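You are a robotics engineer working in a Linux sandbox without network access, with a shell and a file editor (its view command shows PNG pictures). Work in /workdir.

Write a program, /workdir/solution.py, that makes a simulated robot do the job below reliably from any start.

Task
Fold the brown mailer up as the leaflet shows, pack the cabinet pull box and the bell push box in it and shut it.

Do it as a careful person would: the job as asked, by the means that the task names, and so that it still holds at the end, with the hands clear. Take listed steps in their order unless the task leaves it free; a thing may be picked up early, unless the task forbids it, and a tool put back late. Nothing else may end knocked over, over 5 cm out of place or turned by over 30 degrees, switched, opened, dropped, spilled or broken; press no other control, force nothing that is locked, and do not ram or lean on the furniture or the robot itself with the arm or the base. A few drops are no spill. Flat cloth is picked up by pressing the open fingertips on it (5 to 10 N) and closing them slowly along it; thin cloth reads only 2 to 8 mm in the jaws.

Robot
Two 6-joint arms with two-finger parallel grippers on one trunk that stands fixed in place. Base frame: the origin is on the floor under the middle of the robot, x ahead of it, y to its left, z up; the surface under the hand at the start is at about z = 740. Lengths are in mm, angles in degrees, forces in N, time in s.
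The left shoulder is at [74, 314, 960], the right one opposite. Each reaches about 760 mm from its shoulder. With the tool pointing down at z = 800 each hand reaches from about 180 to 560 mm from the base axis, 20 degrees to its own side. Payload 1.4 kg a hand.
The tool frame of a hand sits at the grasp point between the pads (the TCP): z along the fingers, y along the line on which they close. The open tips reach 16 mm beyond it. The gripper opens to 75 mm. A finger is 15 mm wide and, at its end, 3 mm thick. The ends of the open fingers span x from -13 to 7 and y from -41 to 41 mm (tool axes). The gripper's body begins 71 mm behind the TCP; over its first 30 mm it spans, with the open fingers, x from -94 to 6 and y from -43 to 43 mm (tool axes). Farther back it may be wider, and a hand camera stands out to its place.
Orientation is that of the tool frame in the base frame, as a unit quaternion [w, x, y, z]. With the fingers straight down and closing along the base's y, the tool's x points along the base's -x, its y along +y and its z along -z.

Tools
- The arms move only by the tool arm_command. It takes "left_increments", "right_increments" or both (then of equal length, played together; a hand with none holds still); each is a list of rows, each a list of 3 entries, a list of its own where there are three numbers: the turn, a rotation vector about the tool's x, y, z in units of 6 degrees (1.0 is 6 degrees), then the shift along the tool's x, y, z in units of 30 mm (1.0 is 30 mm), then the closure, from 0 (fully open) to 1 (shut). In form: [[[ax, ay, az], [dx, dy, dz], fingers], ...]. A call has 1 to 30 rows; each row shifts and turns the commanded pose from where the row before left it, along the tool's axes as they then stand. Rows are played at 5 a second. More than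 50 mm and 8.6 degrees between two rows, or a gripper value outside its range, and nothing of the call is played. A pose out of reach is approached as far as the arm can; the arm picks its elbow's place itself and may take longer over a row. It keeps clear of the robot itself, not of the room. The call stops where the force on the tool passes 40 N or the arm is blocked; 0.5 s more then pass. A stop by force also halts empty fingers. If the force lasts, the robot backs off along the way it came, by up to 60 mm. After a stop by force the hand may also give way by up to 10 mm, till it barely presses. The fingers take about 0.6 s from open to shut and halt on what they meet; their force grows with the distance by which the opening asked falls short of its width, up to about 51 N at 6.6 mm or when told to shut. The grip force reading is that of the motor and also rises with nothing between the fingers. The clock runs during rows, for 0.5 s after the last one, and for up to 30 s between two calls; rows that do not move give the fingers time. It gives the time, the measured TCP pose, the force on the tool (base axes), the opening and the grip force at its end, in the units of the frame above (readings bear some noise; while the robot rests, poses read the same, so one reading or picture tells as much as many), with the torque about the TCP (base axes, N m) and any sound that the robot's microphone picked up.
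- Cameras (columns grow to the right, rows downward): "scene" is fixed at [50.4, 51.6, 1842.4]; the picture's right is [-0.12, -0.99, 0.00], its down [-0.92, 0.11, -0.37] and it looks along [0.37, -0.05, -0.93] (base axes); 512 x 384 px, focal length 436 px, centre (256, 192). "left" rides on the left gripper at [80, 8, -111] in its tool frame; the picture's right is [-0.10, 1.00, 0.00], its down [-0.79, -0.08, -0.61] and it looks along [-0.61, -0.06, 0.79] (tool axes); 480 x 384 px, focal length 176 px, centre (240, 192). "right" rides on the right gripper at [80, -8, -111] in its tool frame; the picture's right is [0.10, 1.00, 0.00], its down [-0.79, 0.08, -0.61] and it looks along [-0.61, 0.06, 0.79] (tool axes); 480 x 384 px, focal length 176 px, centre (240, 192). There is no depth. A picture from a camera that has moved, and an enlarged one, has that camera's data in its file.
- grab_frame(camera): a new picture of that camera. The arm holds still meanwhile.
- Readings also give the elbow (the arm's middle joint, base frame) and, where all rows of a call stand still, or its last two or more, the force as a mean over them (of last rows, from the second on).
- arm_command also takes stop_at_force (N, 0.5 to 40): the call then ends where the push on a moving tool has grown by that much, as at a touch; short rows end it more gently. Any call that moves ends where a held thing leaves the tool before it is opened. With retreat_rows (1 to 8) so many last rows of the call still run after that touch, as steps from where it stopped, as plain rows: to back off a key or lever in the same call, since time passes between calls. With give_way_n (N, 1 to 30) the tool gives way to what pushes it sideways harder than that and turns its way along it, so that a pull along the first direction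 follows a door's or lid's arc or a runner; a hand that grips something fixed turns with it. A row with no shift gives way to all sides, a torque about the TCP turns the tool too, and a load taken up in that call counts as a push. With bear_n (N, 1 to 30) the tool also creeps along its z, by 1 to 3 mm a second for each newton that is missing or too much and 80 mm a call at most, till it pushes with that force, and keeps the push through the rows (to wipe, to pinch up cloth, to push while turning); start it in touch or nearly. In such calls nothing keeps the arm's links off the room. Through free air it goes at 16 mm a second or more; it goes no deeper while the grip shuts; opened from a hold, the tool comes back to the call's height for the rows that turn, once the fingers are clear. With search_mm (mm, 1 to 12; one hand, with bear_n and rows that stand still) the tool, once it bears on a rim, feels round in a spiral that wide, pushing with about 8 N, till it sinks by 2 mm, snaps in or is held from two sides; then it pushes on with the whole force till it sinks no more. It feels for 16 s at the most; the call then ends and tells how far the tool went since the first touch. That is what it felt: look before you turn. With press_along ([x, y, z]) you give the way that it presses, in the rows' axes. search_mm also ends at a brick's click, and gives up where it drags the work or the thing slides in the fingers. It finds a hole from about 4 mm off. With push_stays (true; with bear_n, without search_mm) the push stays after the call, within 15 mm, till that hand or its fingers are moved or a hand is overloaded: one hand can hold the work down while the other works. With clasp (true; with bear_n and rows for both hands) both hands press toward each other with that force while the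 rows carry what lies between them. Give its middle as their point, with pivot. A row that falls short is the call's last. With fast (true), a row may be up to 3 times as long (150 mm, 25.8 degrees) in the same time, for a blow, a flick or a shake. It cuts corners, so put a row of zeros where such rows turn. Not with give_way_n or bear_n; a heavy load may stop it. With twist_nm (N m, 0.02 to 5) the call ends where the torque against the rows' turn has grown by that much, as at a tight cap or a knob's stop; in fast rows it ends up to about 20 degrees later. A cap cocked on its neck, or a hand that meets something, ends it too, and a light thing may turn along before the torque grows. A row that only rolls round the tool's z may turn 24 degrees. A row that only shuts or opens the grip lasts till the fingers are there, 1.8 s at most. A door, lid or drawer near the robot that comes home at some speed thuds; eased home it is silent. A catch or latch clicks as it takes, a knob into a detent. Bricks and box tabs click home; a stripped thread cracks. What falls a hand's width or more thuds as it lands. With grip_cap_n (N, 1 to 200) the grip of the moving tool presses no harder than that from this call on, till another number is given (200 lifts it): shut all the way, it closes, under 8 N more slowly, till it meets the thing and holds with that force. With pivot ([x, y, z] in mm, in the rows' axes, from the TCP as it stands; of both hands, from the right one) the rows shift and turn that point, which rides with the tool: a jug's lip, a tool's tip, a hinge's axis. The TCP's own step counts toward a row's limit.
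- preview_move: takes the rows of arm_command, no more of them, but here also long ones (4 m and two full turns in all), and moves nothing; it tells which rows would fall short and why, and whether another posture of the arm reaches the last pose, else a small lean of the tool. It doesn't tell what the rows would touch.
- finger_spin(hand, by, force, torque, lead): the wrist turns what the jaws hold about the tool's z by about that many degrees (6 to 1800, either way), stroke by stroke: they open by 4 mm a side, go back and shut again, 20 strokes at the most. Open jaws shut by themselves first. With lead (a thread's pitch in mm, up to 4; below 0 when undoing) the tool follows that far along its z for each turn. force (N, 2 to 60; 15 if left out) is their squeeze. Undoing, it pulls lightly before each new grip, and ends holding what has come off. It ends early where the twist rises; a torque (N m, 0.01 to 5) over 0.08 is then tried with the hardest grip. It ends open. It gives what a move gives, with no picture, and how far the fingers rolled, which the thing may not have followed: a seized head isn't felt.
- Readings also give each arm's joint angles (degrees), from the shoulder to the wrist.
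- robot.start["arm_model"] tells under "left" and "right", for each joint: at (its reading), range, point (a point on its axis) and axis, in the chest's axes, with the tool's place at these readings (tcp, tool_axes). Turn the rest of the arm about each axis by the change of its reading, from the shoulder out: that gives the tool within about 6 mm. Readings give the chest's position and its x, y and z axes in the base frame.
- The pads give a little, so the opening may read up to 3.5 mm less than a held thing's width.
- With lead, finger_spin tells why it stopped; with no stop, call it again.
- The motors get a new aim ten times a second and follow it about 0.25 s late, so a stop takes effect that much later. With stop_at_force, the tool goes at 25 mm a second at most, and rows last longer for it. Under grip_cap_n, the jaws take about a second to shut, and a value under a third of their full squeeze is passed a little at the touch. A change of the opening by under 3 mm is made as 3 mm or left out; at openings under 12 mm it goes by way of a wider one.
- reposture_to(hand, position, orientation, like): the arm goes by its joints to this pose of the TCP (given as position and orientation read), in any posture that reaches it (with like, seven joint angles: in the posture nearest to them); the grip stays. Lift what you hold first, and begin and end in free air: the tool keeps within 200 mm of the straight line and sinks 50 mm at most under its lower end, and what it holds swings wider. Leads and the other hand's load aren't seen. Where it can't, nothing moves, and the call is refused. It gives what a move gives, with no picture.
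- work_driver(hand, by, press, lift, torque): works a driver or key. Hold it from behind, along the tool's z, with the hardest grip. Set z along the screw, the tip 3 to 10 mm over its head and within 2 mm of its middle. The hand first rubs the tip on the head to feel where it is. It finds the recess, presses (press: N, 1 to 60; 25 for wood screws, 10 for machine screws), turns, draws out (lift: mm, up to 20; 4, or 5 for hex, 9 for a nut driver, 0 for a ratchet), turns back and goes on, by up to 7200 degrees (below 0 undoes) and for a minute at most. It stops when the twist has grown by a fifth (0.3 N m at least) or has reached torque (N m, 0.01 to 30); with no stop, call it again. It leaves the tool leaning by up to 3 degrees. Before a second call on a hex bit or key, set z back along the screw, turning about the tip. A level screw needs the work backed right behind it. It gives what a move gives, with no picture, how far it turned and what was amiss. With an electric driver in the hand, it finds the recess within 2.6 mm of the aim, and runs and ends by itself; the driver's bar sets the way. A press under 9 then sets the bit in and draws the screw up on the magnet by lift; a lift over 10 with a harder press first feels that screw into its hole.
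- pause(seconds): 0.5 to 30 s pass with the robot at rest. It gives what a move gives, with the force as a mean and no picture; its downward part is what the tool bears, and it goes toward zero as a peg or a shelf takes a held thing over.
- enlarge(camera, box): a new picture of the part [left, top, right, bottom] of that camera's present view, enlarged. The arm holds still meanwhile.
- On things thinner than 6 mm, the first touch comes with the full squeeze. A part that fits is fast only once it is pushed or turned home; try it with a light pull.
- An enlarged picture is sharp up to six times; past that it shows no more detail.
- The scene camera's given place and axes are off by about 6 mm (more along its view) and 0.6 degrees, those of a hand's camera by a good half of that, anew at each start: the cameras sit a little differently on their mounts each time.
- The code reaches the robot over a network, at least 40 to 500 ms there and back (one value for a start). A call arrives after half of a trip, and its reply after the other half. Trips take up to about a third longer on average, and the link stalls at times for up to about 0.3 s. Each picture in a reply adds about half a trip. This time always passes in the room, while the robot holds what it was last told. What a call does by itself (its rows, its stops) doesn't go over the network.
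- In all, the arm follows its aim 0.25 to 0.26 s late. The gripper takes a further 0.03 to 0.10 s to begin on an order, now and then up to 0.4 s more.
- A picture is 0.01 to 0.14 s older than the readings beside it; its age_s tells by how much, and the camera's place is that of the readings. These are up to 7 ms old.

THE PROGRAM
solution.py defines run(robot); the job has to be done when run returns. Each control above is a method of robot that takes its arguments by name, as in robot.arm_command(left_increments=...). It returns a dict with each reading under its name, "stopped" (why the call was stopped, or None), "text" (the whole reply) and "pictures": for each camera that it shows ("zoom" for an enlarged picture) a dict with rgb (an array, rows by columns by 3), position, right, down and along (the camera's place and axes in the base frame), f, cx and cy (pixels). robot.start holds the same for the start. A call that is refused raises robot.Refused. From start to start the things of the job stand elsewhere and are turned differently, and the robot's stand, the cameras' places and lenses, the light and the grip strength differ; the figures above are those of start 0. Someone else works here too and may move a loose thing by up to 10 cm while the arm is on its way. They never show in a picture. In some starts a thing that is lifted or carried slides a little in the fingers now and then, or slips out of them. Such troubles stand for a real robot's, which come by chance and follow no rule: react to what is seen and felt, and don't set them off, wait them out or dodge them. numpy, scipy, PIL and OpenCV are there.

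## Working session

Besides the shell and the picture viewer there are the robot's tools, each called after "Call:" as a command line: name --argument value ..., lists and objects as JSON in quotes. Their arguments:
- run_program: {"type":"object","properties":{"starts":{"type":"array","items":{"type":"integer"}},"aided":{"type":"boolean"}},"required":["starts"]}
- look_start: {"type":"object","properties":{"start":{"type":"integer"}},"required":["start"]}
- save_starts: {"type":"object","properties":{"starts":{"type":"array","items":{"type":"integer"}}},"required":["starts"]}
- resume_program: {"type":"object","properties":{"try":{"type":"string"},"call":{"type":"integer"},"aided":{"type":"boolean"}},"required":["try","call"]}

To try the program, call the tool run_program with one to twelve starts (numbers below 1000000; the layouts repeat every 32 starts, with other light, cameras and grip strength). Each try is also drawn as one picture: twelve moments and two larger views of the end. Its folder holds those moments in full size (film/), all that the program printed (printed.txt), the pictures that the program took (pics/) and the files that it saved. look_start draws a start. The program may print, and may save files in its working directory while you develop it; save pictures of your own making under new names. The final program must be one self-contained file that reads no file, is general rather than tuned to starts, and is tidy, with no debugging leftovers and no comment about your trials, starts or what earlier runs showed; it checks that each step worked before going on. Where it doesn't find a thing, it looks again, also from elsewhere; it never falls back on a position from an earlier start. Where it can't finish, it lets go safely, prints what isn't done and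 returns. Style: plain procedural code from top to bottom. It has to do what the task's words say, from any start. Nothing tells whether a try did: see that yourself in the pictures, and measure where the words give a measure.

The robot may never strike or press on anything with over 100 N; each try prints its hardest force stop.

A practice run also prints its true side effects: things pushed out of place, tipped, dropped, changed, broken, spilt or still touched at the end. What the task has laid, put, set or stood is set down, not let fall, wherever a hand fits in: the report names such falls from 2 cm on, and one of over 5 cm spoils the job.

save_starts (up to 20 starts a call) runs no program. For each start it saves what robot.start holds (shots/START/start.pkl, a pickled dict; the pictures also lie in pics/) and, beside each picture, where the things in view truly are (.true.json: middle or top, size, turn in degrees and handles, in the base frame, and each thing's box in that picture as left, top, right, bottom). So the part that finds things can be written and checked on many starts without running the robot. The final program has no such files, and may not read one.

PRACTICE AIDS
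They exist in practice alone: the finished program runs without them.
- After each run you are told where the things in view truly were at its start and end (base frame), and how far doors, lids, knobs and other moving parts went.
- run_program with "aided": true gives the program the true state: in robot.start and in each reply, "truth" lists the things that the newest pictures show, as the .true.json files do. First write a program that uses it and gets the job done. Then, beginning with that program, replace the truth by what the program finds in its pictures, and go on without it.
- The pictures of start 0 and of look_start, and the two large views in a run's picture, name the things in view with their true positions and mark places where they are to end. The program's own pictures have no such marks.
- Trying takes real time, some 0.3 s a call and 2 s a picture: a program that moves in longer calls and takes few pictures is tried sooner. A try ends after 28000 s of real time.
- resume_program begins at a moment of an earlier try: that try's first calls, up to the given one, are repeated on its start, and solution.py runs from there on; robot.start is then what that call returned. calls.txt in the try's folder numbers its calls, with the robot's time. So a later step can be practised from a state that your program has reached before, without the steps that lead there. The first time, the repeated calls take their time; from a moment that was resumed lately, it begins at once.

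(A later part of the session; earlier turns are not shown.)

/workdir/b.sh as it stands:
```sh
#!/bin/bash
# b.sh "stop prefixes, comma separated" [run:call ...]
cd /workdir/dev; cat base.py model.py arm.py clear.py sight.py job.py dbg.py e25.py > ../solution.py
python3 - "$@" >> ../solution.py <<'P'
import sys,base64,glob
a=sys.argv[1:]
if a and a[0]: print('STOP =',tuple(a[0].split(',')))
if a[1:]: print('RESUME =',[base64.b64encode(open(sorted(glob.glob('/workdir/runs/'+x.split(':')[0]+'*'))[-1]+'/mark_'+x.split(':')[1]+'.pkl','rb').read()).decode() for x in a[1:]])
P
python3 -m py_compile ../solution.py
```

```bash
cd /workdir; cat dev/sight.py
```

```text
# ---------------------------------------------------------------- pictures
table_colour = {}


def camera_pose(view, offset=None, mount=None):
    """True pose of the camera that took a view, by the arm's calibration."""
    hand = view['camera']
    if hand not in HANDS:
        return view['given']
    q = view['joints'] + joint_error(hand, view['joints'], offset)
    return forward(hand, q)[0] @ view['mount'] @ twist(arms[hand]['mount'] if mount is None else mount)


def to_pixels(view, points):
    q = apply(inv(view['pose']), points)
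    return q[..., :2] / np.maximum(q[..., 2:], 1e-3) * view['f'] + view['centre']


def sample(image, uv):
    uv = np.clip(uv, -9, 999).astype(np.float32)
    return cv2.remap(image, uv.reshape(len(uv), -1, 2), None, cv2.INTER_LINEAR).reshape(uv.shape[:-1] + image.shape[2:])


def tints(rgb, grey):
    """Red against blue, green against both and brightness, all measured against the table's grey."""
    r, g, b = np.moveaxis((rgb + 4) / (grey + 4), -1, 0)
    return (r - b) / (r + g + b), (g - (r + b) / 2) / (r + g + b), (r + g + b) / 3


def make_view(camera, pic):
    """A picture with its camera's pose and, for each colour, a map: 1 that colour, -1 another, 0 hidden."""
    view = dict(camera=camera, given=given_pose(pic), f=pic['f'], centre=np.array([pic['cx'], pic['cy']]) - 0.5)
    if camera in HANDS:
        view.update(joints=read_joints(camera), mount=inv(read_pose(camera)) @ view['given'])
    view['pose'] = camera_pose(view)
    rgb = cv2.GaussianBlur(pic['rgb'].astype(np.float32), (0, 0), 0.8)
    rows, columns = rgb.shape[:2]
    eye, coarse = view['pose'][:3, 3], grid(range(2, rows, 4), range(2, columns, 4))
    rays = np.c_[(coarse[:, ::-1] - view['centre']) / view['f'], np.ones(len(coarse))] @ view['pose'][:3, :3].T
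    rays /= np.linalg.norm(rays, axis=1, keepdims=True)
    balls = np.vstack([arm_balls(h, read_joints(h) + arms[h]['offset'], last[h + '_finger_gap']) for h in HANDS]) - [*eye, 0]
    far, radius = np.linalg.norm(balls[:, :3], axis=1), np.maximum(balls[:, 3] + 4, 11)
    hidden = (rays @ balls[:, :3].T > np.sqrt(np.maximum(far ** 2 - radius ** 2, 0)))[:, far > radius + 35].any(1)
    ground = eye + rays * (eye[2] - TABLE) / np.maximum(-rays[:, 2:], 1e-3)
    table = rgb[2::4, 2::4].reshape(-1, 3)[~hidden & (np.abs(ground[:, :2] - [500, 0]) < [270, 620]).all(1)]
    grey = table_colour.get(camera, np.full(3, 120, np.float32))
    for spread in (0.08, 0.05):
        warm, green, light = tints(table, grey)
        plain = (np.abs(warm) < spread) & (np.abs(green) < spread) & (light > 0.35)
        if plain.sum() > 200:
            grey = table_colour[camera] = np.median(table[plain], 0)
    warm, green, light = tints(rgb, grey)
    ramp = lambda value, low, high: np.clip((value - low) / (high - low), 0, 1)
    clear = cv2.resize(np.float32(~hidden).reshape(-1, len(range(2, columns, 4))), (columns, rows))
    red, teal = ramp(-green, 0.04, 0.1) * ramp(warm, 0.08, 0.16), ramp(-warm, 0.06, 0.14)
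    card = ramp(warm, 0.05, 0.13) * (1 - red)
    plain = (1 - np.maximum(card, np.maximum(red, teal))) * ramp(light, 0.3, 0.45)
    paper = ramp(light, 1.12, 1.3)
    filled = lambda share: cv2.morphologyEx(share, cv2.MORPH_CLOSE, np.ones((9, 9)))
    view.update(card=(card - plain) * clear, paper=plain * (2 * paper - 1) * clear,
                red=(filled(red) - (1 - filled(red)) * (card + plain * (1 - paper))) * clear,
                teal=(filled(teal) - (1 - filled(teal)) * (card + plain * (1 - paper))) * clear,
                layers=np.dstack([card, warm * light, np.log(light + 0.08), clear]))
    return view


def take(camera, around=None):
    """A new view; a hand camera's is enlarged to what lies around the given points."""
    if around is None:
        return make_view(camera, picture(camera))
    eye = dict(pose=tool_pose(camera) @ arms[camera]['camera'], f=robot.start['pictures'][camera]['f'], centre=[240, 192])
    uv = np.clip(to_pixels(eye, around), 0, [480, 384])
    half = np.array([5, 4]) * int(np.clip((np.ptp(uv, axis=0) / [10, 8]).max() + 5, 16, 48))
    middle = np.clip((uv.min(0) + uv.max(0)) // 2, half, [480, 384] - half)
    return make_view(camera, picture(camera, [int(v) for v in (*middle - half, *middle + half)]))


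# ---------------------------------------------------------------- finding things
def best_pose(views, colour, points, T, reach, turn, step, signs=1, doubt=1.0):
    """The pose near T at which most of a thing's points show its colour, and that share (-1 to 1)."""
    spin = np.degrees(step / np.hypot(*points[:, :2].T).max()) * 1.4
    while True:
        span = lambda limit, by: np.arange(-int(limit / by), int(limit / by) + 1) * by
        shifts, turns = grid(span(reach, step), span(reach, step), [0]), span(turn, spin)
        score = np.zeros((len(turns), len(shifts)))
        for view in views:
            blur = 0.5 * step * view['f'] / np.linalg.norm(view['pose'][:3, 3] - T[:3, 3])
            image = cv2.GaussianBlur(np.maximum(view[colour], -doubt), (0, 0), max(blur, 1))
            for k, yaw in enumerate(turns):
                spots = np.float32(apply(nudged(T, 0, 0, yaw), points) + shifts[:, None])
                score[k] += (sample(image, to_pixels(view, spots)) * signs).mean(1)
        k, j = np.unravel_index(score.argmax(), score.shape)
        T = nudged(T, *shifts[j, :2], turns[k])
        if step < 1.5:
            return T, score.max() / len(views)
        reach, turn, step, spin = 1.5 * step, 1.5 * spin, step / 2.5, spin / 2.5


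def visible_edges(view, poses):
    """The edge points of the mailer that a view should show, with their pixels and outward normals there."""
    eye = view['pose'][:3, 3]
    P = placed(poses, RIM_PANEL, RIM_AT)
    out = placed(poses, RIM_PANEL, RIM_AT + RIM_OUT) - P
    normal = poses[RIM_PANEL, :3, 2]
    inner = first_hit(poses, eye, P - 2.5 * out)[0]
    beyond, far = first_hit(poses, eye, P + 3.5 * out)
    flush = (np.abs((normal * poses[beyond, :3, 2]).sum(1)) > 0.85) & (np.abs(far - 1) < 0.02)
    side = np.sign(((eye - P) * normal).sum(1) * ((P - eye) * out).sum(1))
    P = P + (side * CARD / 2 * (beyond < 0))[:, None] * normal
    uv = to_pixels(view, P)
    keep = (inner == RIM_PANEL) & ~flush & (np.abs(uv - [240, 192]) < [236, 188]).all(1)
    P, uv, out = P[keep], uv[keep], out[keep]
    along = to_pixels(view, P + np.cross(normal[keep], out)) - uv
    scale = view['f'] / apply(inv(view['pose']), P)[:, 2]
    length = np.linalg.norm(along, axis=1) + 1e-9
    across = along[:, ::-1] * [1, -1] / length[:, None]
    across *= np.sign(((to_pixels(view, P + out) - uv) * across).sum(1))[:, None]
    return dict(P=P, uv=uv, across=across, scale=scale, panel=RIM_PANEL[keep], outer=beyond[keep] < 0,
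                weight=np.minimum(length / scale, 1))


def match_edges(view, poses, reach):
    """Adds how far out (mm) the picture's edge lies from each expected one, and how plain it is (0 to 1)."""
    edges = visible_edges(view, poses)
    if not len(edges['P']):
        return dict(edges, off=np.zeros(0), strength=np.zeros(0))
    pace = np.maximum(0.75, reach * edges['scale'] / 20)[:, None]
    count = int(np.ceil((reach * edges['scale'] / pace[:, 0]).max())) + 3
    steps = np.arange(-count, count + 1) * pace
    card, warmth, light, clear = np.moveaxis(sample(view['layers'], edges['uv'][:, None] + steps[..., None] * edges['across'][:, None]), -1, 0)
    drop = lambda a, by: a[:, 3 - by:a.shape[1] - 3 - by] - a[:, 3 + by:a.shape[1] - 3 + by]
    outer = edges['outer'][:, None]
    strength = np.clip(np.where(outer, 1.3 * drop(card, 3), np.abs(drop(light, 2)) / 0.25), 0, 1) * (clear[:, 3:-3] > 0.9)
    slope = np.where(outer, np.maximum(drop(warmth, 1), 0), np.abs(drop(light, 1))) ** 2 + 1e-9
    off = steps[:, 3:-3] / edges['scale'][:, None]
    best = (strength * np.exp(-(off / reach) ** 2)).argmax(1)
    near = slope * (np.abs(np.arange(off.shape[1]) - best[:, None]) <= 3)
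    edges['weight'] = edges['weight'] * (clear[:, count] > 0.9)
    return dict(edges, off=(near * off).sum(1) / near.sum(1), strength=strength[np.arange(len(best)), best])


def agreement(views, M, angles, reach=4.0):
    """For each panel, its expected edges that the views bear out less those that they don't, and all of them."""
    poses, total = panel_poses(M, angles), np.zeros((2, len(PANELS)))
    for view in views:
        e = match_edges(view, poses, reach)
        weight = e['weight'] * np.where(e['outer'], 1, 0.6)
        met = 1.4 * e['strength'] * np.exp(-(e['off'] / reach) ** 2) - 0.4
        total += [np.bincount(e['panel'], w, len(PANELS)) for w in (weight * met, weight)]
    return total


def fit_edges(views, M, angles, spread, reaches):
    """Pulls the mailer's pose (3), its folds and each view's camera (6) onto the edges, each as loosely as its spread."""
    views, x = [dict(view, told=view['pose']) for view in views], np.zeros(len(spread))
    first = 3 + len(HINGES)
    for reach in (*reaches, None):
        now, bent = nudged(M, *x[:3]), {name: angles.get(name, 0.0) + d for name, d in zip(HINGES, x[3:])}
        for k, view in enumerate(views):
            view['pose'] = view['told'] @ twist(x[first + 6 * k:first + 6 * k + 6])
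        if reach is None:
            return now, bent, views, information
        poses, slopes, offs, weights = panel_poses(now, bent), [], [], []
        for k, view in enumerate(views):
            e = match_edges(view, poses, reach)
            q = apply(inv(view['pose']), e['P'])
            n = np.c_[e['across'], -(e['across'] * q[:, :2]).sum(1) / q[:, 2]]
            N = n @ view['pose'][:3, :3].T
            lever = lambda point, axis: np.radians((np.cross(axis, e['P'] - point) * N).sum(1))
            J = np.zeros((len(q), len(x)))
            J[:, :3] = np.c_[N[:, :2], lever(now[:3, 3], UP)]
            for j, (name, F) in enumerate(zip(HINGES, poses[1:])):
                J[:, 3 + j] = lever(apply(F, PANELS[name][1]), F[:3, :3] @ PANELS[name][2]) * CARRIES[e['panel'], j]
            J[:, first + 6 * k:first + 6 * k + 6] = -np.c_[n, np.radians(np.cross(q, n))]
            slopes.append(J), offs.append(e['off'])
            weights.append(e['weight'] * e['strength'] ** 2 * np.where(e['outer'], 1, 0.3))
        J, off, weight = np.vstack(slopes), np.concatenate(offs), np.concatenate(weights)
        step = np.zeros(len(x))
        for width in (1, 0.5, 0.3, 0.2, 0.2):
            w = weight / (1 + ((off - J @ step) / max(0.8, width * reach)) ** 2) / 2
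            information = J.T @ (J * w[:, None]) + np.diag(spread ** -2.0)
            step = np.linalg.solve(information, J.T @ (w * off) - x / spread ** 2)
        x = x + step


FOLD_RANGE = {'front': (-4, 150), 'back': (-4, 150), 'lid': (-12, 100), 'flap': (-4, 120), 'ear': (-60, 176),
              'wing': (-12, 176), 'outer': (-4, 100), 'top': (-4, 120), 'inner': (-4, 120)}


def refine(views, M, angles, reaches):
    loose = [1.5 if abs(angles[name]) < 3 else 8 for name in HINGES]
    spread = np.r_[20, 20, 10, loose, [1, 1, 1, 0.2, 0.2, 0.2] * len(views)]
    return fit_edges(views, M, angles, spread, reaches)[:3]


def fit_mailer(views, M, angles):
    """The pose and folds that suit the views best, with the edges they explain; folds that don't suit are sought anew."""
    M, angles, fitted = refine(views, M, angles, (12, 8, 5, 4))
    for _ in range(3):
        changed, (met, expected) = False, agreement(fitted, M, angles)
        for k, name in enumerate(HINGES, 1):
            if met[k] < 0.6 * expected[k] + 2:
                tried = np.arange(*FOLD_RANGE[name.split()[-1]], 3.0 if name in ('back', 'lid') else 5.0)
                scores = [agreement(fitted, M, {**angles, name: a}, 5)[0].sum() for a in (*tried, angles[name])]
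                if max(scores) > scores[-1] + 4:
                    angles[name], changed = tried[np.argmax(scores)], True
                    met, expected = agreement(fitted, M, angles)
        if not changed:
            break
        M, angles, fitted = refine(views, M, angles, (8, 5, 4, 3))
    met, expected = agreement(fitted, M, angles).sum(1)
    return met, met / max(expected, 60), M, angles


def around(M, margin=45):
    """Points that frame the mailer with room to spare."""
    points = np.vstack([surface(folds, 40), surface({name: a / 2 for name, a in folds.items() if a < 80} | {
        name: a for name, a in folds.items() if a >= 80}, 40)])
    return (apply(M, points)[:, None] + margin * np.vstack([np.eye(3), -np.eye(3)[:2]])).reshape(-1, 3)


def look_pose(hand, heading=145, height=245):
    x, y = np.clip(apply(world['M'], surface(folds).mean(0))[:2], [380, -80], [520, 200])
    return at(hand, slant(heading, 63, 0), [*-160 * rot(UP, heading)[:2, 0], height], frame=table_pose(x, y, -90))


def look(hands=HANDS):
    """Finds the mailer's pose and folds anew with the cameras of the free hands."""
    for heading, margin in ((145, 45), (160, 160), (125, 400)):
        swing({hand: look_pose(hand, heading) for hand in hands}, grip=0, rest=2)
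        views = [take(hand, around(world['M'], margin)) for hand in hands]
        best = fit_mailer(views, world['M'], folds)
        if best[1] < 0.62:
            wide = margin > 200
            M = best_pose(views, 'card', surface(folds), world['M'], 300 if wide else 130, 180 if wide else 40, 24 if wide else 14)[0]
            best = max(best, fit_mailer(views, M, folds), key=lambda fit: fit[0])
        compare(best, views)
        if best[1] > 0.5:
            world['M'] = best[2]
            folds.update(best[3])
            override()
            return views
    raise Unfinished("the mailer can't be made out")


def glance(hand):
    """Makes sure, from where the hand is, that the mailer has not been moved."""
    views = [take(hand)]
    M, angles, fitted = refine(views, world['M'], folds, (8, 5, 4))
    met, expected = agreement(fitted, M, angles).sum(1)
    dbg(met < 0.5 * expected or apart(M, world['M'])[0] > 4, 'glance', hand, round(met), round(expected), np.round(apart(M, world['M']), 1))
    if expected > 25 and (met < 0.25 * expected or apart(M, world['M'])[0] > 8):
        raise Hitch('the mailer has been moved')


CALIBRATION = ((145, 63, 0, (130, -80, 245)), (90, 40, -90, (0, -90, 220)), (90, 60, 0, (-90, 0, 110)),
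               (210, 40, 0, (0, 0, 110)), (180, 20, 45, (130, -90, 220)), (120, 40, 90, (130, -30, 110)),
               (120, 80, 90, (0, 0, 220)))


def calibrate(count):
    """Finds the arms' joint offsets and their cameras' mounts from so many views of the flat blank; true if they agree."""
    views = []
    for hand in HANDS:
        for *turn, point in CALIBRATION[:count]:
            reach_for(hand, at(hand, slant(*turn), point, frame=table_pose(420, 10, -90)), 0)
            views.append(take(hand))
    before = {hand: {part: arms[hand][part] for part in ('offset', 'mount')} for hand in HANDS}, world['M']
    if solve_calibration(views) > count / 2:
        gauge()
        return True
    for hand in HANDS:
        arms[hand].update(before[0][hand])
    world['M'] = before[1]
    return False


def solve_calibration(views):
    """Fits both arms and the blank's place to the views; gives how many of them agree, for the hand with fewer."""
    spread = np.r_[[1e-3] * (3 + len(HINGES)), 30, 30, 30, 6, 6, 6]
    for reaches in ((50, 35, 22, 14, 9, 6, 4, 3), (14, 9, 6, 4, 3), (6, 4, 3)):
        M, sightings = world['M'], []
        for view in views:
            view['pose'] = camera_pose(view)
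            _, _, fitted, information = fit_edges([view], M, {}, spread, reaches)
            met, expected = agreement(fitted, M, {}).sum(1)
            if met > max(35, 0.6 * expected):
                doubt = 4 * np.linalg.inv(information[-6:, -6:]) + np.diag([0.7] * 3 + [0.15] * 3) ** 2
                sightings.append((view, inv(fitted[0]['pose']) @ M, np.linalg.inv(np.linalg.cholesky(doubt))))

        def misses(x):
            found = [x / np.r_[([2] * 6 + [3] * 3 + [0.3] * 3) * 2, 40, 40, 10]]
            for view, blank, weight in sightings:
                own_part = x[12 * HANDS.index(view['camera']):]
                D = blank @ inv(nudged(M, *x[24:])) @ camera_pose(view, own_part[:6], own_part[6:12])
                found.append(weight @ np.r_[D[:3, 3], rotvec(D[:3, :3])])
            return np.concatenate(found)
        x = np.r_[[*(v for hand in HANDS for v in (*arms[hand]['offset'], *arms[hand]['mount']))], 0, 0, 0]
        result = least_squares(misses, x, loss='soft_l1', f_scale=2.0, max_nfev=25)
        for hand, part in zip(HANDS, (result.x[:12], result.x[12:24])):
            arms[hand].update(offset=part[:6], mount=part[6:])
        world['M'] = nudged(M, *result.x[24:])
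    worst = np.sqrt((result.fun[27:].reshape(-1, 6) ** 2).mean(1))
    counts = [sum(view['camera'] == hand and bool(miss < 3) for (view, _, _), miss in zip(sightings, worst)) for hand in HANDS]
    dbg(True, 'calibration', counts, worst.round(1), [arms[h]['offset'] for h in HANDS])
    return min(counts)


def survey():
    """Wide views of the table from the scene camera and from both hands."""
    swing({hand: rest_pose(hand) for hand in HANDS}, grip=0, rest=2)
    views = [take(camera) for camera in ('scene', *HANDS)]
    swing({hand: at(hand, slant(85, 68, 0), [270, -40, 250], frame=table_pose(420, 0, -90)) for hand in HANDS}, rest=2)
    return views + [take(hand) for hand in HANDS]


ITEMS = {'cabinet pull box': ('teal', np.array([70, 22.5, 10.5])), 'bell push box': ('red', np.array([45, 25, 10.0]))}


def fit_item(views, name, T, reach):
    """True if the views show the box within reach of T; its place is then noted."""
    colour, half = ITEMS[name]
    points = grid(np.linspace(-1, 1, 15), np.linspace(-1, 1, 7), [-0.6, 1]) * half
    T = best_pose(views, colour, points, T, reach, 90, min(20, reach / 8), doubt=0.0)[0]
    T, score = best_pose(views, colour, points, T, 12, 10, 3)
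    dbg(score < 0.6, 'item', name, T[:3, 3].round(), round(score, 2), len(views))
    if score * len(views) > 0.45:
        things[name] = (T, half)
    return score * len(views) > 0.45


def find_item(name, views=None):
    for views in (views, None, None):
        if fit_item(views or survey() + look(), name, table_pose(480, 0, 0, TABLE + 10), 620):
            return
    raise Unfinished(f"the {name} can't be found")


def find_leaflet(views):
    """Notes the leaflet's stand, found by its pale foot and face against the table before it."""
    face = [(x, -90 + 0.57 * z, z) for x, z in grid(range(-200, 201, 25), (5, 20, 120, 250))]
    foot = [(x, y, 0) for x, y in grid((-200, -180), range(-85, 86, 17))]
    before = [(x, y, 0) for x, y in grid(range(-200, 201, 25), (-105, -120))] + [(-225, y, 0) for y in range(-120, 61, 12)]
    signs = np.r_[np.ones(len(face + foot)), -2 * np.ones(len(before))]
    T, score = best_pose(views, 'paper', np.array(face + foot + before), table_pose(700, -330, -90, TABLE), 180, 35, 15, signs)
    dbg(True, 'leaflet', T[:2, 3].round(), round(yaw_of(T)), round(score, 2))
    things.update(foot=(T, np.array([210, 97, 3])), face=(T @ twist([0, -20, 133, -29.5, 0, 0]), np.array([210, 4, 153])))


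def take_stock():
    """Calibrates the arms on the blank and finds all the things on the table."""
    for _ in range(3):
        views = survey()
        world['M'], score = best_pose(views, 'card', surface({}), table_pose(430, 60, 0), 320, 180, 24)
        find_leaflet(views[:1])
        if score > 0.15 and calibrate(4):
            break
    else:
        raise Unfinished("the flat mailer can't be made out")
    views = survey()[1:]
    find_leaflet(views)
    views += look()
    for name in ITEMS:
        find_item(name, views)
```

```bash
cd /workdir; ./b.sh "pack" 053_start27:259 053_start12:480 053_start5:489; ls -la solution.py; grep '^\[' runs/053_start27/trace.txt | cut -c1-100; cat dry.py | head -80
```

```text
-rw-r--r-- 1 agent agent 164477 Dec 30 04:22 solution.py
[set the cabinet pull box aside @35 t=68 cpu=12]
[set the bell push box aside @55 t=105 cpu=13]
[move the blank within reach @76 t=140 cpu=15]
[calibrate the arms @90 t=160 cpu=21]
[lift the wing @123 t=241 cpu=27]
[lift the wing @146 t=281 cpu=28]
[raise the front wall @165 t=320 cpu=29]
[raise the front wall @184 t=357 cpu=33]
[raise the back wall @211 t=414 cpu=36]
[square the mailer up @244 t=482 cpu=40]
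[fold the right ears in @259 t=510 cpu=41]
[fold the right ears in @303 t=584 cpu=44]
[fold the left ears in @333 t=636 cpu=45]
[fold the left ears in @377 t=711 cpu=48]
[lift the right side @409 t=765 cpu=51]
[lift the left side @428 t=804 cpu=52]
[roll the right side in @444 t=836 cpu=54]
[roll the right side in @510 t=947 cpu=57]
[roll the right side in @553 t=1023 cpu=61]
[roll the right side in @569 t=1048 cpu=62]
[roll the right side in @613 t=1124 cpu=65]
[roll the right side in @629 t=1148 cpu=66]
[roll the right side in @672 t=1223 cpu=70]
# kinematic dry run of solution.py with perception stubbed out: dry.py START [-v]
import sys,pickle,runpy,numpy as np,os,json,glob
from scipy.spatial.transform import Rotation as R
st=pickle.load(open(f'/workdir/shots/{sys.argv[1]}/start.pkl','rb')); TR={}
for f in glob.glob(f'/workdir/shots/{sys.argv[1]}/pics/*.true.json'):
    for t in json.load(open(f))['things']: TR[t['name']]=t
os.makedirs(f'/tmp/dry{sys.argv[1]}',exist_ok=True); os.chdir(f'/tmp/dry{sys.argv[1]}')
G=runpy.run_path('/workdir/solution.py',init_globals={'NO_TRACE':1}); g=G['run'].__globals__
exec(open('/workdir/dev/check.py').read(),g)
W=g['world']; TH=g['things']; H=g['HANDS']; step=['']
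class Robot:
    class Refused(Exception): pass
    start=st
    def __init__(s):
        s.s={k:v for k,v in st.items() if k not in('pictures','arm_model')}; s.T={}; s.n=0; s.held={h:0 for h in H}
        for h in H:
            w,x,y,z=st[h+'_orientation']; s.T[h]=g['pose'](R.from_quat([x,y,z,w]).as_matrix(),st[h+'_position'])
    def arm_command(s,**k):
        worst=[999]*5; n=max(len(k.get(h+'_increments') or []) for h in H)
        if not hasattr(s,'q'): s.q={h:g['read_joints'](h) for h in H}; s.gap={h:75 for h in H}
        TT=dict(s.T); hit={}
        for i in range(n):
            for h in H:
                if k.get(h+'_increments'):
                    a,d,f=k[h+'_increments'][i]; TT[h]=TT[h]@g['twist'](np.r_[np.array(d)*30,np.array(a)*6]); s.q[h]=g['inverse'](h,TT[h],s.q[h],False)[0]; s.gap[h]=75*(1-f)
            if i%3==0 or i==n-1:
                B={h:g['arm_balls'](h,s.q[h],s.gap[h]) for h in H}
                for h in H:
                    if k.get(h+'_increments'):
                        A=g['arm_balls'](h,s.q[h]-g['arms'][h]['lean'],s.gap[h])
                        for nm,v in TH.items():
                            if nm in('foot','face') or g['in_mailer'](nm) is None and 'aside' not in step[0] and 'pack' not in step[0]: hit[h[0]+':'+nm[:4]]=min(g['gap_to_block'](A,*v).min()-5,hit.get(h[0]+':'+nm[:4],99))
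                        A=A[:len(g['FINGER'])*2+len(g['BODY'])]; A=A[A[:,3]>0]
                        for nm,v in g['gap_panels'](A,W['M'],g['folds']).items(): hit[h[0]+':'+nm]=min(v,hit.get(h[0]+':'+nm,99))
                worst=np.minimum(worst,[g['gap_between'](B['left'],B['right']),min(map(g['gap_plate'],B.values())),g['margin']('left',s.q['left']),g['margin']('right',s.q['right']),999])
        s.n+=1
        hit={k:round(v) for k,v in hit.items() if v<0}
        fn=[f.function for f in __import__('inspect').stack(0)[2:9] if f.function not in('send','move','reach_for','f','<lambda>','see_to','do_job','run','<module>')]
        if hit: print('  !!',step[0],fn,hit)
        if worst[0]<0 or worst[1]<10 or min(worst[2:])<2: print('  !!',step[0],fn,'arms,plate,jl,jr',np.round(worst[:4]),s.q['left'].round() if worst[2]<2 else '',s.q['right'].round() if worst[3]<2 else '')
        for h in H:
            rows=k.get(h+'_increments')
            if not rows: continue
            assert len(rows)<=30
            for a,d,f in rows:
                assert np.linalg.norm(a)*6<=8.6 and np.linalg.norm(d)*30<=50 and 0<=f<=1,(a,d,f)
                s.T[h]=s.T[h]@g['twist'](np.r_[np.array(d)*30,np.array(a)*6])
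            if 'grip_cap_n' in k: s.held[h]={12:66,15:48,10:8,200:8}[k['grip_cap_n']]
            if f<1: s.held[h]=0
            q=g['arms'][h]['q']; T=g['forward'](h,q)[0]
            x,y,z,w=R.from_matrix(T[:3,:3]).as_quat(); s.s[h+'_orientation']=[w,x,y,z]; s.s[h+'_position']=list(T[:3,3]); s.s[h+'_joint angles']=list(np.insert(q,2,0)); s.s[h+'_finger_gap']=max(75*(1-f),s.held[h])
        s.s['t']=round(s.s['t']+n*.2+.7,1); return dict(s.s,pictures={},stopped=None,text='',heard='click' if k.get('grip_cap_n')==10 else None)
    def resume(s,S):
        s.s=dict(S['last']); s.T={h:S['arms'][h]['sent'] for h in H}; s.q={h:S['arms'][h]['q'] for h in H}; s.gap={h:75*(1-S['arms'][h]['grip']) for h in H}
    def reposture_to(s,**k): return dict(s.s)
    def pause(s,seconds): s.s['t']+=seconds; return dict(s.s)
tp=g['table_pose']; TRUE={n:tp(*TR[n]['centre'][:2],TR[n]['yaw'],750) for n in g['ITEMS']}
def mark(n):
    step[0]=n
    if '-v' in sys.argv: print('[',n,round(g['last']['t']))
def look(hands=H):
    g['swing']({h:g['look_pose'](h) for h in hands},grip=0,rest=2); return []
def fit_item(views,name,T,reach): TH[name]=(TRUE[name],g['ITEMS'][name][1]); return True
real={k:g[k] for k in('release','drag','find_leaflet','slide_bell_box','pick','drag_blank')}
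def pick(hand,name,*a):
    T=real['pick'](hand,name,*a); TRUE['in hand']=(name,g['inv'](T)@TRUE[name]); return T
def release(hand,gap):
    n,D=TRUE['in hand']; P=g['aim'](hand)@D; TRUE[n]=tp(*P[:2,3],g['yaw_of'](P),750); real['release'](hand,gap)
def drag(tracks,force,check):
    real['drag'](tracks,force,check)
    if len(tracks)==1:
        for h,t in tracks.items():
            n=[n for n in g['ITEMS'] if g['hand_for'](n)==h][0]; TRUE[n]=g['shifted'](TRUE[n],t[-1]-t[0])
    else:
        a,b=tracks.values(); ang=lambda v:np.degrees(np.arctan2(v[1],v[0])); Rz=g['rot'](g['UP'],ang(a[-1]-b[-1])-ang(a[0]-b[0])); W['M']=g['pose'](Rz,a[-1]-Rz@a[0])@W['M']
def slide(end):
    real['slide_bell_box'](end); n='bell push box'; TRUE[n]=W['M']@g['twist']([5,end,10,0,0,0]); fit_item(0,n,0,0)
def take_stock():
    m=TR['brown mailer']; W['M']=tp(*m['centre'][:2],m['yaw'])
    for n in g['ITEMS']: fit_item(0,n,0,0)
```

Call:
resume_program --try "053_start27" --call 259 --aided true

```text
start 27: the program ran to its end; ended at 1075 s after 336 calls; force stops 0; side effects: none; picture: runs/054_start27/film.png
truly, at the start (base frame, mm): brown mailer middle [400.0, 18.0, 741.0], turned -85.0 degrees; cabinet pull box middle [483.0, 303.0, 750.0], turned 154.0 degrees; brown mailer inside top [404.0, 18.0, 743.0], turned -85.0 degrees; bell push box middle [556.0, -218.0, 750.0], turned -144.0 degrees; brown mailer left inner wall middle [384.0, 223.0, 741.0], turned to 0.0 degrees (shut 90.0, open 0.0); brown mailer right inner wall middle [417.0, -186.0, 741.0], turned to 0.0 degrees (shut 90.0, open 0.0); brown mailer left wall top middle [387.0, 186.0, 741.0], turned to 0.0 degrees (shut 90.0, open 0.0); brown mailer right wall top middle [414.0, -150.0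, 741.0], turned to 0.0 degrees (shut 90.0, open 0.0); leaflet middle [755.0, -404.0, 873.0], turned -91.0 degrees; brown mailer left outer wall middle [390.0, 150.0, 741.0], turned to 0.0 degrees (shut 90.0, open 0.0); brown mailer right front ear middle [317.0, -112.0, 741.0], turned to -0.0 degrees (shut 90.0, open 0.0)
truly, at the end (base frame, mm): brown mailer middle [431.0, 12.0, 741.0], turned -94.0 degrees; cabinet pull box middle [389.0, 516.0, 750.0], turned 179.0 degrees; brown mailer inside top [435.0, 11.0, 743.0], turned -94.0 degrees; bell push box middle [336.0, -428.0, 750.0], turned 180.0 degrees; brown mailer right inner wall middle [419.0, -170.0, 807.0], turned to 13.5 degrees (shut 90.0, open 0.0); brown mailer right lid wing middle [526.0, -107.0, 863.0], turned to 0.0 degrees (shut 90.0, open 0.0); brown mailer right front ear middle [383.0, -79.0, 779.0], turned to 93.1 degrees (shut 90.0, open 0.0); brown mailer left front ear middle [395.0, 107.0, 779.0], turned to 94.8 degrees (shut 90.0, open 0.0); brown mailer right wall top middle [421.0, -145.0, 781.0], turned to -1.0 degrees (shut 90.0, open 0.0); brown mailer left lid wing middle [542.0, 117.0, 862.0], turned to -3.2 degrees (shut 90.0, open 0.0); brown mailer tuck flap middle [561.0, 3.0, 947.0], turned to 0.1 degrees (shut 90.0, open 0.0); brown mailer right outer wall middle [423.0, -114.0, 760.0], turned to 34.0 degrees (shut 90.0, open 0.0); brown mailer right back ear middle [471.0, -86.0, 781.0], turned to 90.8 degrees (shut 90.0, open 0.0); brown mailer left back ear middle [483.0, 106.0, 781.0], turned to 84.5 degrees (shut 90.0, open 0.0); brown mailer lid middle [533.0, 5.0, 862.0], turned to -0.0 degrees (shut 90.0, open 0.0); brown mailer front wall middle [362.0, 16.0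, 774.0], turned to 75.8 degrees (shut 90.0, open 0.0)
truly, parts that move: brown mailer left inner wall turns from 90 (shut) to 0 (open) degrees: 0 at the start, 0 to 46.7 on the way, 16.8 at the end; brown mailer right inner wall turns from 90 (shut) to 0 (open) degrees: 0 at the start, 0 to 46.1 on the way, 13.5 at the end; brown mailer left wall top turns from 90 (shut) to 0 (open) degrees: 0 at the start, -0.6 to 0.2 on the way, -0.5 at the end; brown mailer right wall top turns from 90 (shut) to 0 (open) degrees: 0 at the start, -5.7 to 9.7 on the way, -1 at the end; brown mailer left outer wall turns from 90 (shut) to 0 (open) degrees: 0 at the start, 0 to 1.6 on the way, 0.5 at the end; brown mailer right front ear turns from 90 (shut) to 0 (open) degrees: -0 at the start, -64.4 to 168.7 on the way, 93.1 at the end; brown mailer left front ear turns from 90 (shut) to 0 (open) degrees: -0 at the start, -68.8 to 168.7 on the way, 94.8 at the end; brown mailer right outer wall turns from 90 (shut) to 0 (open) degrees: 0 at the start, 0 to 75.2 on the way, 34 at the end
roll the right side in: the side was missed
roll the right side in: the side was missed
roll the right side in: the side was missed
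roll the right side in: the side was missed
roll the right side in: the side was missed
UNFINISHED roll the right side in
```

Call:
resume_program --try "053_start12" --call 480 --aided true

```text
start 12: the program ran to its end; ended at 1211 s after 167 calls; force stops 0; side effects: none; picture: runs/055_start12/film.png
truly, at the start (base frame, mm): brown mailer middle [552.0, 121.0, 741.0], turned 91.0 degrees; cabinet pull box middle [443.0, 459.0, 750.0], turned 90.0 degrees; brown mailer inside top [548.0, 121.0, 743.0], turned 91.0 degrees; bell push box middle [337.0, -103.0, 750.0], turned -112.0 degrees; brown mailer right lid wing middle [361.0, 230.0, 741.0], turned to 0.0 degrees (shut 90.0, open 0.0); leaflet middle [719.0, -298.0, 873.0], turned -97.0 degrees; brown mailer right inner wall middle [549.0, 326.0, 741.0], turned to 0.0 degrees (shut 90.0, open 0.0); brown mailer right back ear middle [456.0, 242.0, 741.0], turned to 0.0 degrees (shut 90.0, open 0.0)
truly, at the end (base frame, mm): brown mailer middle [431.0, 7.0, 741.0], turned -91.0 degrees; cabinet pull box middle [383.0, 511.0, 750.0], turned 0.0 degrees; brown mailer inside top [435.0, 7.0, 743.0], turned -91.0 degrees; bell push box middle [335.0, -432.0, 750.0], turned 179.0 degrees; brown mailer right inner wall middle [429.0, -174.0, 808.0], turned to 15.9 degrees (shut 90.0, open 0.0); brown mailer left lid wing middle [539.0, 118.0, 861.0], turned to -5.4 degrees (shut 90.0, open 0.0); brown mailer right lid wing middle [534.0, -106.0, 861.0], turned to 0.1 degrees (shut 90.0, open 0.0); brown mailer left front ear middle [399.0, 101.0, 773.0], turned to 93.6 degrees (shut 90.0, open 0.0); brown mailer right wall top middle [429.0, -149.0, 781.0], turned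 to -0.9 degrees (shut 90.0, open 0.0); brown mailer right front ear middle [397.0, -86.0, 773.0], turned to 91.4 degrees (shut 90.0, open 0.0); brown mailer left back ear middle [478.0, 102.0, 781.0], turned to 89.7 degrees (shut 90.0, open 0.0); brown mailer tuck flap middle [566.0, 6.0, 945.0], turned to 0.1 degrees (shut 90.0, open 0.0); brown mailer right outer wall middle [429.0, -119.0, 760.0], turned to 34.0 degrees (shut 90.0, open 0.0); brown mailer right back ear middle [476.0, -87.0, 781.0], turned to 91.8 degrees (shut 90.0, open 0.0); brown mailer lid middle [535.0, 6.0, 861.0], turned to 0.1 degrees (shut 90.0, open 0.0); brown mailer front wall middle [370.0, 8.0, 775.0], turned to 92.1 degrees (shut 90.0, open 0.0)
truly, parts that move: brown mailer right lid wing turns from 90 (shut) to 0 (open) degrees: 0 at the start, 0 to 0.1 on the way, 0.1 at the end; brown mailer right inner wall turns from 90 (shut) to 0 (open) degrees: 0 at the start, 0 to 46.9 on the way, 15.9 at the end; brown mailer right back ear turns from 90 (shut) to 0 (open) degrees: 0 at the start, -1.1 to 164.9 on the way, 91.8 at the end; brown mailer tuck flap turns from 90 (shut) to 0 (open) degrees: -0 at the start, -0 to 0.1 on the way, 0.1 at the end; brown mailer lid turns from 90 (shut) to 0 (open) degrees: -0 at the start, -1.7 to 8.6 on the way, 0.1 at the end; brown mailer right wall top turns from 90 (shut) to 0 (open) degrees: 0 at the start, -1.7 to 10.6 on the way, -0.9 at the end; brown mailer right outer wall turns from 90 (shut) to 0 (open) degrees: 0 at the start, -0.3 to 75.8 on the way, 34 at the end; brown mailer back wall turns from 90 (shut) to 0 (open) degrees: -0 at the start, -0 to 139.7 on the way, 70 at the end
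roll the right side in: stopped in row 14 (left hand): the arm was blocked; the commanded pose is now the measured one
roll the right side in: the side was missed
roll the right side in: the side was missed
roll the right side in: the side was missed
roll the right side in: the side was missed
UNFINISHED roll the right side in
```

```bash
cd /workdir; cut -c1-190 runs/054_start27/trace.txt | head -110
```

```text
[fold the right ears in @259 t=510 cpu=1]
    . pinch l tip=-55,-61,39 err=0,-2,-3 F=4,-2,-1 g=2 425,9,742,-91,0 back=70 LFE=-38 LW=-3 RFE=-28
    . lean l tip=-57,-88,37 err=-2,-15,-4 F=1,-2,12 g=2 410,9,742,-92,0 back=69 front=76 LFE=-23 LW=-3 RFE=-23
    . behind r tip=129,91,21 err=0,-1,0 F=0,-0,2 g=0 406,10,742,-92,0 back=69 front=74 LFE=-18
    . ear 0 r tip=134,76,19 err=-0,0,-7 F=6,1,-4 g=0 406,10,742,-92,0 back=69 front=74 LFE=-18 RBE=7 RFE=-19
    . ear 33 r tip=133,54,28 err=1,-1,-6 F=7,-1,-3 g=0 405,10,744,-92,2 back=83 front=76 LFE=-18 RBE=13 RFE=-18
    . ear 66 r tip=117,43,39 err=1,4,-1 F=6,-1,-2 g=0 405,10,748,-92,6 back=84 front=80 LFE=-18 RBE=32 RFE=-19
    . ear 99 r tip=104,42,37 err=11,9,-4 F=5,-4,-3 g=0 405,11,748,-92,6 front=80 LFE=-18 RBE=52 RFE=-19
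    . ear 132 r tip=89,53,36 err=17,13,-3 F=-0,-5,1 g=0 408,18,747,-89,5 front=79 LFE=-17 RBE=71 RFE=-23
    . ear 165 r tip=83,72,27 err=25,15,-6 F=-4,-8,3 g=0 410,20,742,-87,0 back=71 front=74 LFE=-17 RBE=78 RFE=-24
    . back ear r tip=79,82,25 err=24,14,-6 F=-6,-5,3 g=0 411,22,742,-87,0 back=61 front=74 LFE=-17 RBE=79 RFE=-25
    . behind r tip=118,-108,34 err=3,-5,15 F=-4,-8,21 g=0 408,21,742,-88,0 back=73 front=74 LFE=-18 RBE=43 RFE=-18
    . ear 0 r tip=125,-84,37 err=-10,-9,9 F=-4,-2,7 g=0 408,21,742,-88,0 back=73 front=74 LFE=-18 RBE=43 RFE=14
    . ear 33 r tip=129,-50,36 err=-2,3,3 F=2,0,1 g=0 408,21,742,-88,0 back=73 front=74 LFE=-18 RBE=43 RFE=35
    . ear 66 r tip=115,-37,37 err=-1,0,-1 F=-5,-3,2 g=0 408,21,742,-88,0 back=73 front=74 LFE=-18 RBE=43 RFE=52
    . ear 99 r tip=93,-30,39 err=-1,1,-1 F=-4,-3,1 g=0 408,21,742,-88,0 back=73 front=74 LFE=-18 RBE=43 RFE=83
    . ear 132 r tip=73,-41,35 err=1,-3,-3 F=1,-3,3 g=0 408,21,742,-88,0 back=73 front=74 LFE=-18 RBE=43 RFE=118
    . ear 165 r tip=62,-60,26 err=4,-5,-7 F=7,-1,-1 g=0 408,21,742,-88,0 back=73 front=74 LFE=-18 RBE=43 RFE=169
    . front ear r tip=61,-60,27 err=6,2,-5 F=7,-2,-2 g=0 408,21,742,-88,0 back=73 front=74 LFE=-18 RBE=43 RFE=165
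    . lean l tip=-62,-67,37 err=-7,-7,-5 F=-5,3,11 g=2 409,19,741,-89,0 back=72 LFE=-28 LW=-3 RBE=43 RFE=94
look #1 0.66 411,22,-90 back=72 front=91 LFE=-29 LW=-3 RBE=43 RFE=94
[fold the right ears in @303 t=584 cpu=5]
   glance left 104 238 [4.2 0.2]
    . pinch l tip=-55,-61,42 err=0,-1,-0 F=-2,1,2 g=2 406,18,742,-91,0 back=71 LFE=-28 LW=-3 RBE=43 RFE=94
    . lean l tip=-54,-83,40 err=1,-10,-0 F=1,-2,13 g=2 417,6,742,-91,0 back=69 front=76 LFE=-21 LW=-3 RBE=43 RFE=94
    . behind r tip=135,73,28 err=-0,0,-0 F=0,-0,2 g=0 415,6,742,-90,0 back=69 front=74 LFE=-18 RBE=43 RFE=94
    . ear 33 r tip=129,51,29 err=-2,-3,-5 F=6,-1,-2 g=0 415,6,742,-90,0 back=69 front=74 LFE=-18 RBE=43 RFE=94
    . ear 66 r tip=113,33,35 err=-2,-5,-5 F=5,-2,-3 g=0 415,6,742,-90,0 back=69 front=74 LFE=-17 RBE=72 RFE=94
    . ear 99 r tip=91,28,37 err=-2,-4,-5 F=4,-1,-4 g=0 415,6,742,-90,0 back=69 front=74 LFE=-17 RBE=100 RFE=94
    . ear 132 r tip=68,44,39 err=-4,4,-0 F=-0,-1,1 g=0 415,6,742,-90,0 back=62 front=73 LFE=-17 RBE=132 RFE=94
    . ear 165 r tip=60,68,37 err=2,12,3 F=-4,-4,2 g=0 415,6,741,-90,0 back=50 front=73 LFE=-17 RBE=153 RFE=94
    . back ear r tip=58,76,33 err=2,9,2 F=-6,-2,2 g=0 415,6,741,-90,0 back=46 front=73 LFE=-17 RBE=163
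    . lean l tip=-56,-63,41 err=-1,-3,-1 F=-3,3,12 g=2 415,6,741,-90,0 back=53 LFE=-28 LW=-3
look #4 0.81 420,10,-90 back=54 front=92 LFE=-29 LW=-3 RBE=91 RFE=91
[fold the left ears in @336 t=641 cpu=8]
    . pinch r tip=56,-60,43 err=1,-0,1 F=-1,0,-0 g=2 414,6,742,-90,0 back=54 LFE=-28
    . lean r tip=55,-80,40 err=-0,-7,-1 F=2,2,12 g=2 418,9,743,-89,1 back=54 front=74 LFE=-28
    . behind l tip=-128,96,15 err=1,-1,4 F=2,1,2 g=0 418,9,743,-89,1 back=58 front=73 LW=-3
    . ear 0 l tip=-134,83,19 err=1,1,-4 F=6,-1,-2 g=0 418,9,743,-89,1 back=69 front=73 LBE=7 LW=-3
    . ear 33 l tip=-132,58,32 err=-0,-0,-3 F=6,1,-4 g=0 418,9,748,-89,5 back=84 front=77 LBE=13 LFE=-28 LW=-3
    . ear 66 l tip=-117,49,44 err=-1,5,2 F=6,2,-2 g=0 417,9,754,-89,11 back=86 front=83 LBE=30 LFE=-28 LW=-3 RO=3
    . ear 99 l tip=-105,50,45 err=-11,12,1 F=5,4,-4 g=0 417,6,755,-90,11 front=84 LBE=47 LFE=-28 LW=-3 RO=3
    . ear 132 l tip=-91,55,40 err=-19,10,-2 F=4,5,1 g=0 420,0,749,-93,6 front=79 LBE=84 LFE=-28 LW=-3
    . ear 165 l tip=-64,69,37 err=-7,8,4 F=-5,3,3 g=0 421,0,743,-93,1 back=52 front=73 LBE=142 LW=-3
    . back ear l tip=-61,77,33 err=-6,6,4 F=-5,2,3 g=0 421,0,743,-93,1 back=45 front=73 LBE=152 LW=-3
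    . behind l tip=-117,-112,35 err=-3,-8,16 F=-5,9,21 g=0 420,1,742,-92,0 back=54 front=73 LBE=84 LFE=-24
    . ear 0 l tip=-122,-90,39 err=13,-15,11 F=-6,0,9 g=0 420,-1,742,-92,0 back=54 front=73 LBE=84 LFE=7
    . ear 33 l tip=-129,-54,37 err=2,-1,3 F=1,-0,0 g=0 420,-1,742,-92,0 back=54 front=73 LBE=84 LFE=36
    . ear 66 l tip=-114,-38,39 err=2,-2,0 F=-5,3,1 g=0 420,-1,742,-92,0 back=54 front=73 LBE=84 LFE=54
    . ear 99 l tip=-92,-33,39 err=1,-2,-1 F=-5,3,1 g=0 420,-1,742,-92,0 back=54 front=73 LBE=84
    . ear 132 l tip=-71,-44,37 err=1,-6,-0 F=2,2,3 g=0 420,-1,742,-92,0 back=54 front=73 LBE=84 LFE=134
    . ear 165 l tip=-63,-57,30 err=-5,-1,-3 F=7,2,-2 g=0 420,-1,742,-92,0 back=54 front=72 LBE=84 LFE=169
    . front ear l tip=-62,-56,30 err=-7,6,-1 F=7,1,-1 g=0 420,-1,742,-92,0 back=54 front=72 LBE=84 LFE=166
    . lean r tip=60,-61,41 err=5,-1,-1 F=-4,-4,12 g=2 420,-1,742,-92,0 back=54 LBE=84 LFE=95
look #7 0.87 425,4,-90 back=55 front=91 LBE=86 LFE=95 LW=-3 RBE=91 RFE=94
[lift the right side @381 t=719 cpu=10]
    . touch r tip=203,4,-0 err=-1,-2,0 F=2,2,14 g=74 420,2,741,-91,0 back=54 LBE=84 LFE=95
    . edge r tip=207,2,-2 err=3,-3,-1 F=0,-0,22 g=64 419,0,742,-91,0 back=54 LBE=84 LFE=95
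    . prised r tip=190,4,23 err=-2,-1,-5 F=-4,-4,19 g=60 419,0,742,-91,0 back=54 LBE=84 LFE=95 RBE=119 RI=46
look #10 0.87 425,3,-90 back=55 front=91 LBE=86 LFE=96 LW=-3 RBE=92 RFE=94 RI=17
[lift the left side @400 t=756 cpu=12]
    . touch l tip=-203,3,0 err=0,-2,1 F=0,-1,12 g=74 420,2,742,-91,0 back=55 LBE=84 LFE=95 LW=-3 RI=16
    . edge l tip=-209,-0,-3 err=-6,-6,-1 F=1,-0,21 g=63 420,2,742,-91,0 back=55 LBE=84 LFE=95 LW=-3 RI=16
    . prised l tip=-191,4,23 err=0,-1,-4 F=-2,5,18 g=60 420,2,742,-91,0 back=55 LBE=122 LFE=95 LI=47 LW=-3
look #13 0.86 427,1,-91 back=56 front=92 LBE=86 LFE=96 LI=18 LW=-3 RBE=92 RFE=94 RI=17
[roll the right side in @415 t=788 cpu=13]
    . pinch l tip=-97,48,46 err=0,1,-0 F=-6,3,0 g=2 422,-4,742,-92,0 back=55 LBE=86 LFE=95 LI=17 LW=-3
    . upright l tip=-92,17,25 err=3,-6,-4 F=-1,1,22 g=2 425,-6,742,-90,0 LFE=95 LI=17 LW=-3
    . under r tip=224,-18,-1 err=2,-3,-2 F=4,-4,-4 g=0 425,-6,742,-90,0 LFE=95 LI=17 LW=-3 RI=18
    . lift [20, 6, 25] r tip=201,-19,64 err=-1,-1,0 F=5,-3,-3 g=0 425,-6,743,-90,1 LFE=96 LI=17 LW=-3 RI=28 RO=20 RT=6
    . lift [45, 10, 36] r tip=149,-28,104 err=-2,-10,1 F=4,-4,-1 g=0 424,-6,743,-90,1 LFE=96 LI=17 LW=-3 RI=36 RO=48 RT=10
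    . lift [68, 10, 42] r tip=103,-27,111 err=-0,-9,-1 F=4,-1,-2 g=0 424,-6,743,-90,1 LFE=96 LI=17 LW=-3 RI=32 RO=75 RT=8
    . lift [40, 0, 18] r tip=184,-17,89 err=0,1,0 F=-4,2,1 g=0 424,-6,743,-90,1 LFE=96 LI=17 LW=-3 RI=21 RO=41
    . lift [33, 0, 18] r tip=222,-18,99 err=-1,0,2 F=-5,4,2 g=0 424,-6,743,-90,1 LFE=96 LI=17 LW=-3 RI=20 RO=34
    . pinch r tip=149,-15,38 err=0,1,3 F=-3,-1,-2 g=34 424,-6,742,-90,1 LFE=96 LI=17 LW=-3 RI=4 RO=49 RT=-6
   HITCH the side was missed
look #16 0.88 432,4,-91 back=72 front=92 LBE=87 LFE=96 LI=17 LW=-3 RBE=91 RFE=92 RI=12 RO=34
[roll the right side in @454 t=852 cpu=15]
    . pinch l tip=-97,35,40 err=0,-0,-1 F=1,-1,-0 g=2 428,0,741,-92,0 back=71 LBE=85 LFE=95 LI=17 LW=-3
    . upright l tip=-94,17,23 err=1,-6,-6 F=0,1,19 g=2 428,0,742,-92,0 LFE=95 LI=17 LW=-3
    . pinch r tip=150,-14,35 err=-0,2,2 F=-2,0,0 g=33 427,0,742,-92,0 LFE=95 LI=17 LW=-3 RI=15 RO=39
   HITCH the side was missed
look #19 0.88 437,7,-95 back=72 front=92 LBE=86 LFE=95 LI=17 LW=-3 RBE=91 RFE=89 RI=17 RO=34  ## TRUE 432,3,741,-95,0 d=2 RFE:93
[roll the right side in @481 t=896 cpu=16]
    . pinch r tip=55,-61,42 err=-0,-1,-0 F=1,0,0 g=2 432,3,742,-96,0 back=70 LBE=84 LFE=95 RI=17 RO=34
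look #22 0.89 431,9,-91 back=71 front=93 LBE=86 LFE=95 LI=18 LW=-3 RBE=91 RFE=93 RI=17 RO=34
[roll the right side in @497 t=920 cpu=18]
    . pinch l tip=-98,35,42 err=-1,-0,1 F=1,1,0 g=2 426,6,742,-91,0 back=70 LBE=86 LFE=95 LI=17 LW=-3
    . upright l tip=-95,15,25 err=0,-8,-4 F=2,1,16 g=2 426,6,742,-91,0 LFE=95 LI=17 LW=-3
    . pinch r tip=150,-17,35 err=-0,-1,0 F=-2,0,2 g=33 425,6,742,-91,0 LFE=95 LI=17 LW=-3 RI=18 RO=36
   HITCH the side was missed
look #25 0.89 435,12,-94 back=72 front=92 LBE=86 LFE=95 LI=17 LW=-4 RBE=91 RFE=92 RI=19 RO=33
[roll the right side in @523 t=961 cpu=19]
    . pinch l tip=-98,36,41 err=-0,1,1 F=3,-3,0 g=2 430,8,741,-95,0 back=70 LBE=86 LFE=95 LI=17 LW=-3
    . upright l tip=-92,17,24 err=2,-6,-5 F=-0,1,19 g=2 430,8,742,-95,0 LFE=95 LI=17 LW=-3
    . pinch r tip=150,-15,33 err=-0,1,0 F=-2,-1,-0 g=34 430,8,742,-95,0 LFE=95 LI=17 LW=-3 RI=16 RO=37
   HITCH the side was missed
look #28 0.82 440,15,-97 back=71 front=76 LBE=86 LFE=96 LI=17 LW=-3 RBE=90 RFE=12 RI=18 RO=33  ## TRUE 435,11,741,-98,0 d=2 RFE:93
[roll the right side in @551 t=1005 cpu=22]
    . pinch l tip=-55,-71,42 err=0,0,1 F=0,0,0 g=2 435,11,742,-98,0 back=70 front=76 LBE=84 LFE=95 LI=17 LW=-3 RO=33
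look #31 0.71 433,15,-90 back=70 front=76 LBE=86 LFE=96 LI=16 LW=-3 RBE=90 RFE=92 RI=17 RO=34
[roll the right side in @567 t=1031 cpu=23]
    . pinch l tip=-98,36,42 err=-0,0,0 F=-2,1,-0 g=2 429,10,742,-91,0 back=69 front=76 LBE=86 LFE=95 LI=17 LW=-3
    . upright l tip=-94,15,25 err=1,-8,-4 F=2,0,24 g=2 429,10,743,-90,1 front=76 LFE=95 LI=17 LW=-3
    . pinch r tip=150,-14,35 err=0,2,1 F=2,-2,-0 g=34 427,9,743,-91,1 LFE=96 LI=17 LW=-3 RI=7 RO=44 RT=-3
   HITCH the side was missed
look #34 0.79 436,15,-93 back=72 front=76 LBE=87 LFE=96 LI=16 LW=-3 RBE=90 RFE=16 RI=12 RO=34  ## TRUE 431,12,741,-94,0 d=1 RFE:93
UNFINISHED roll the right side in
```

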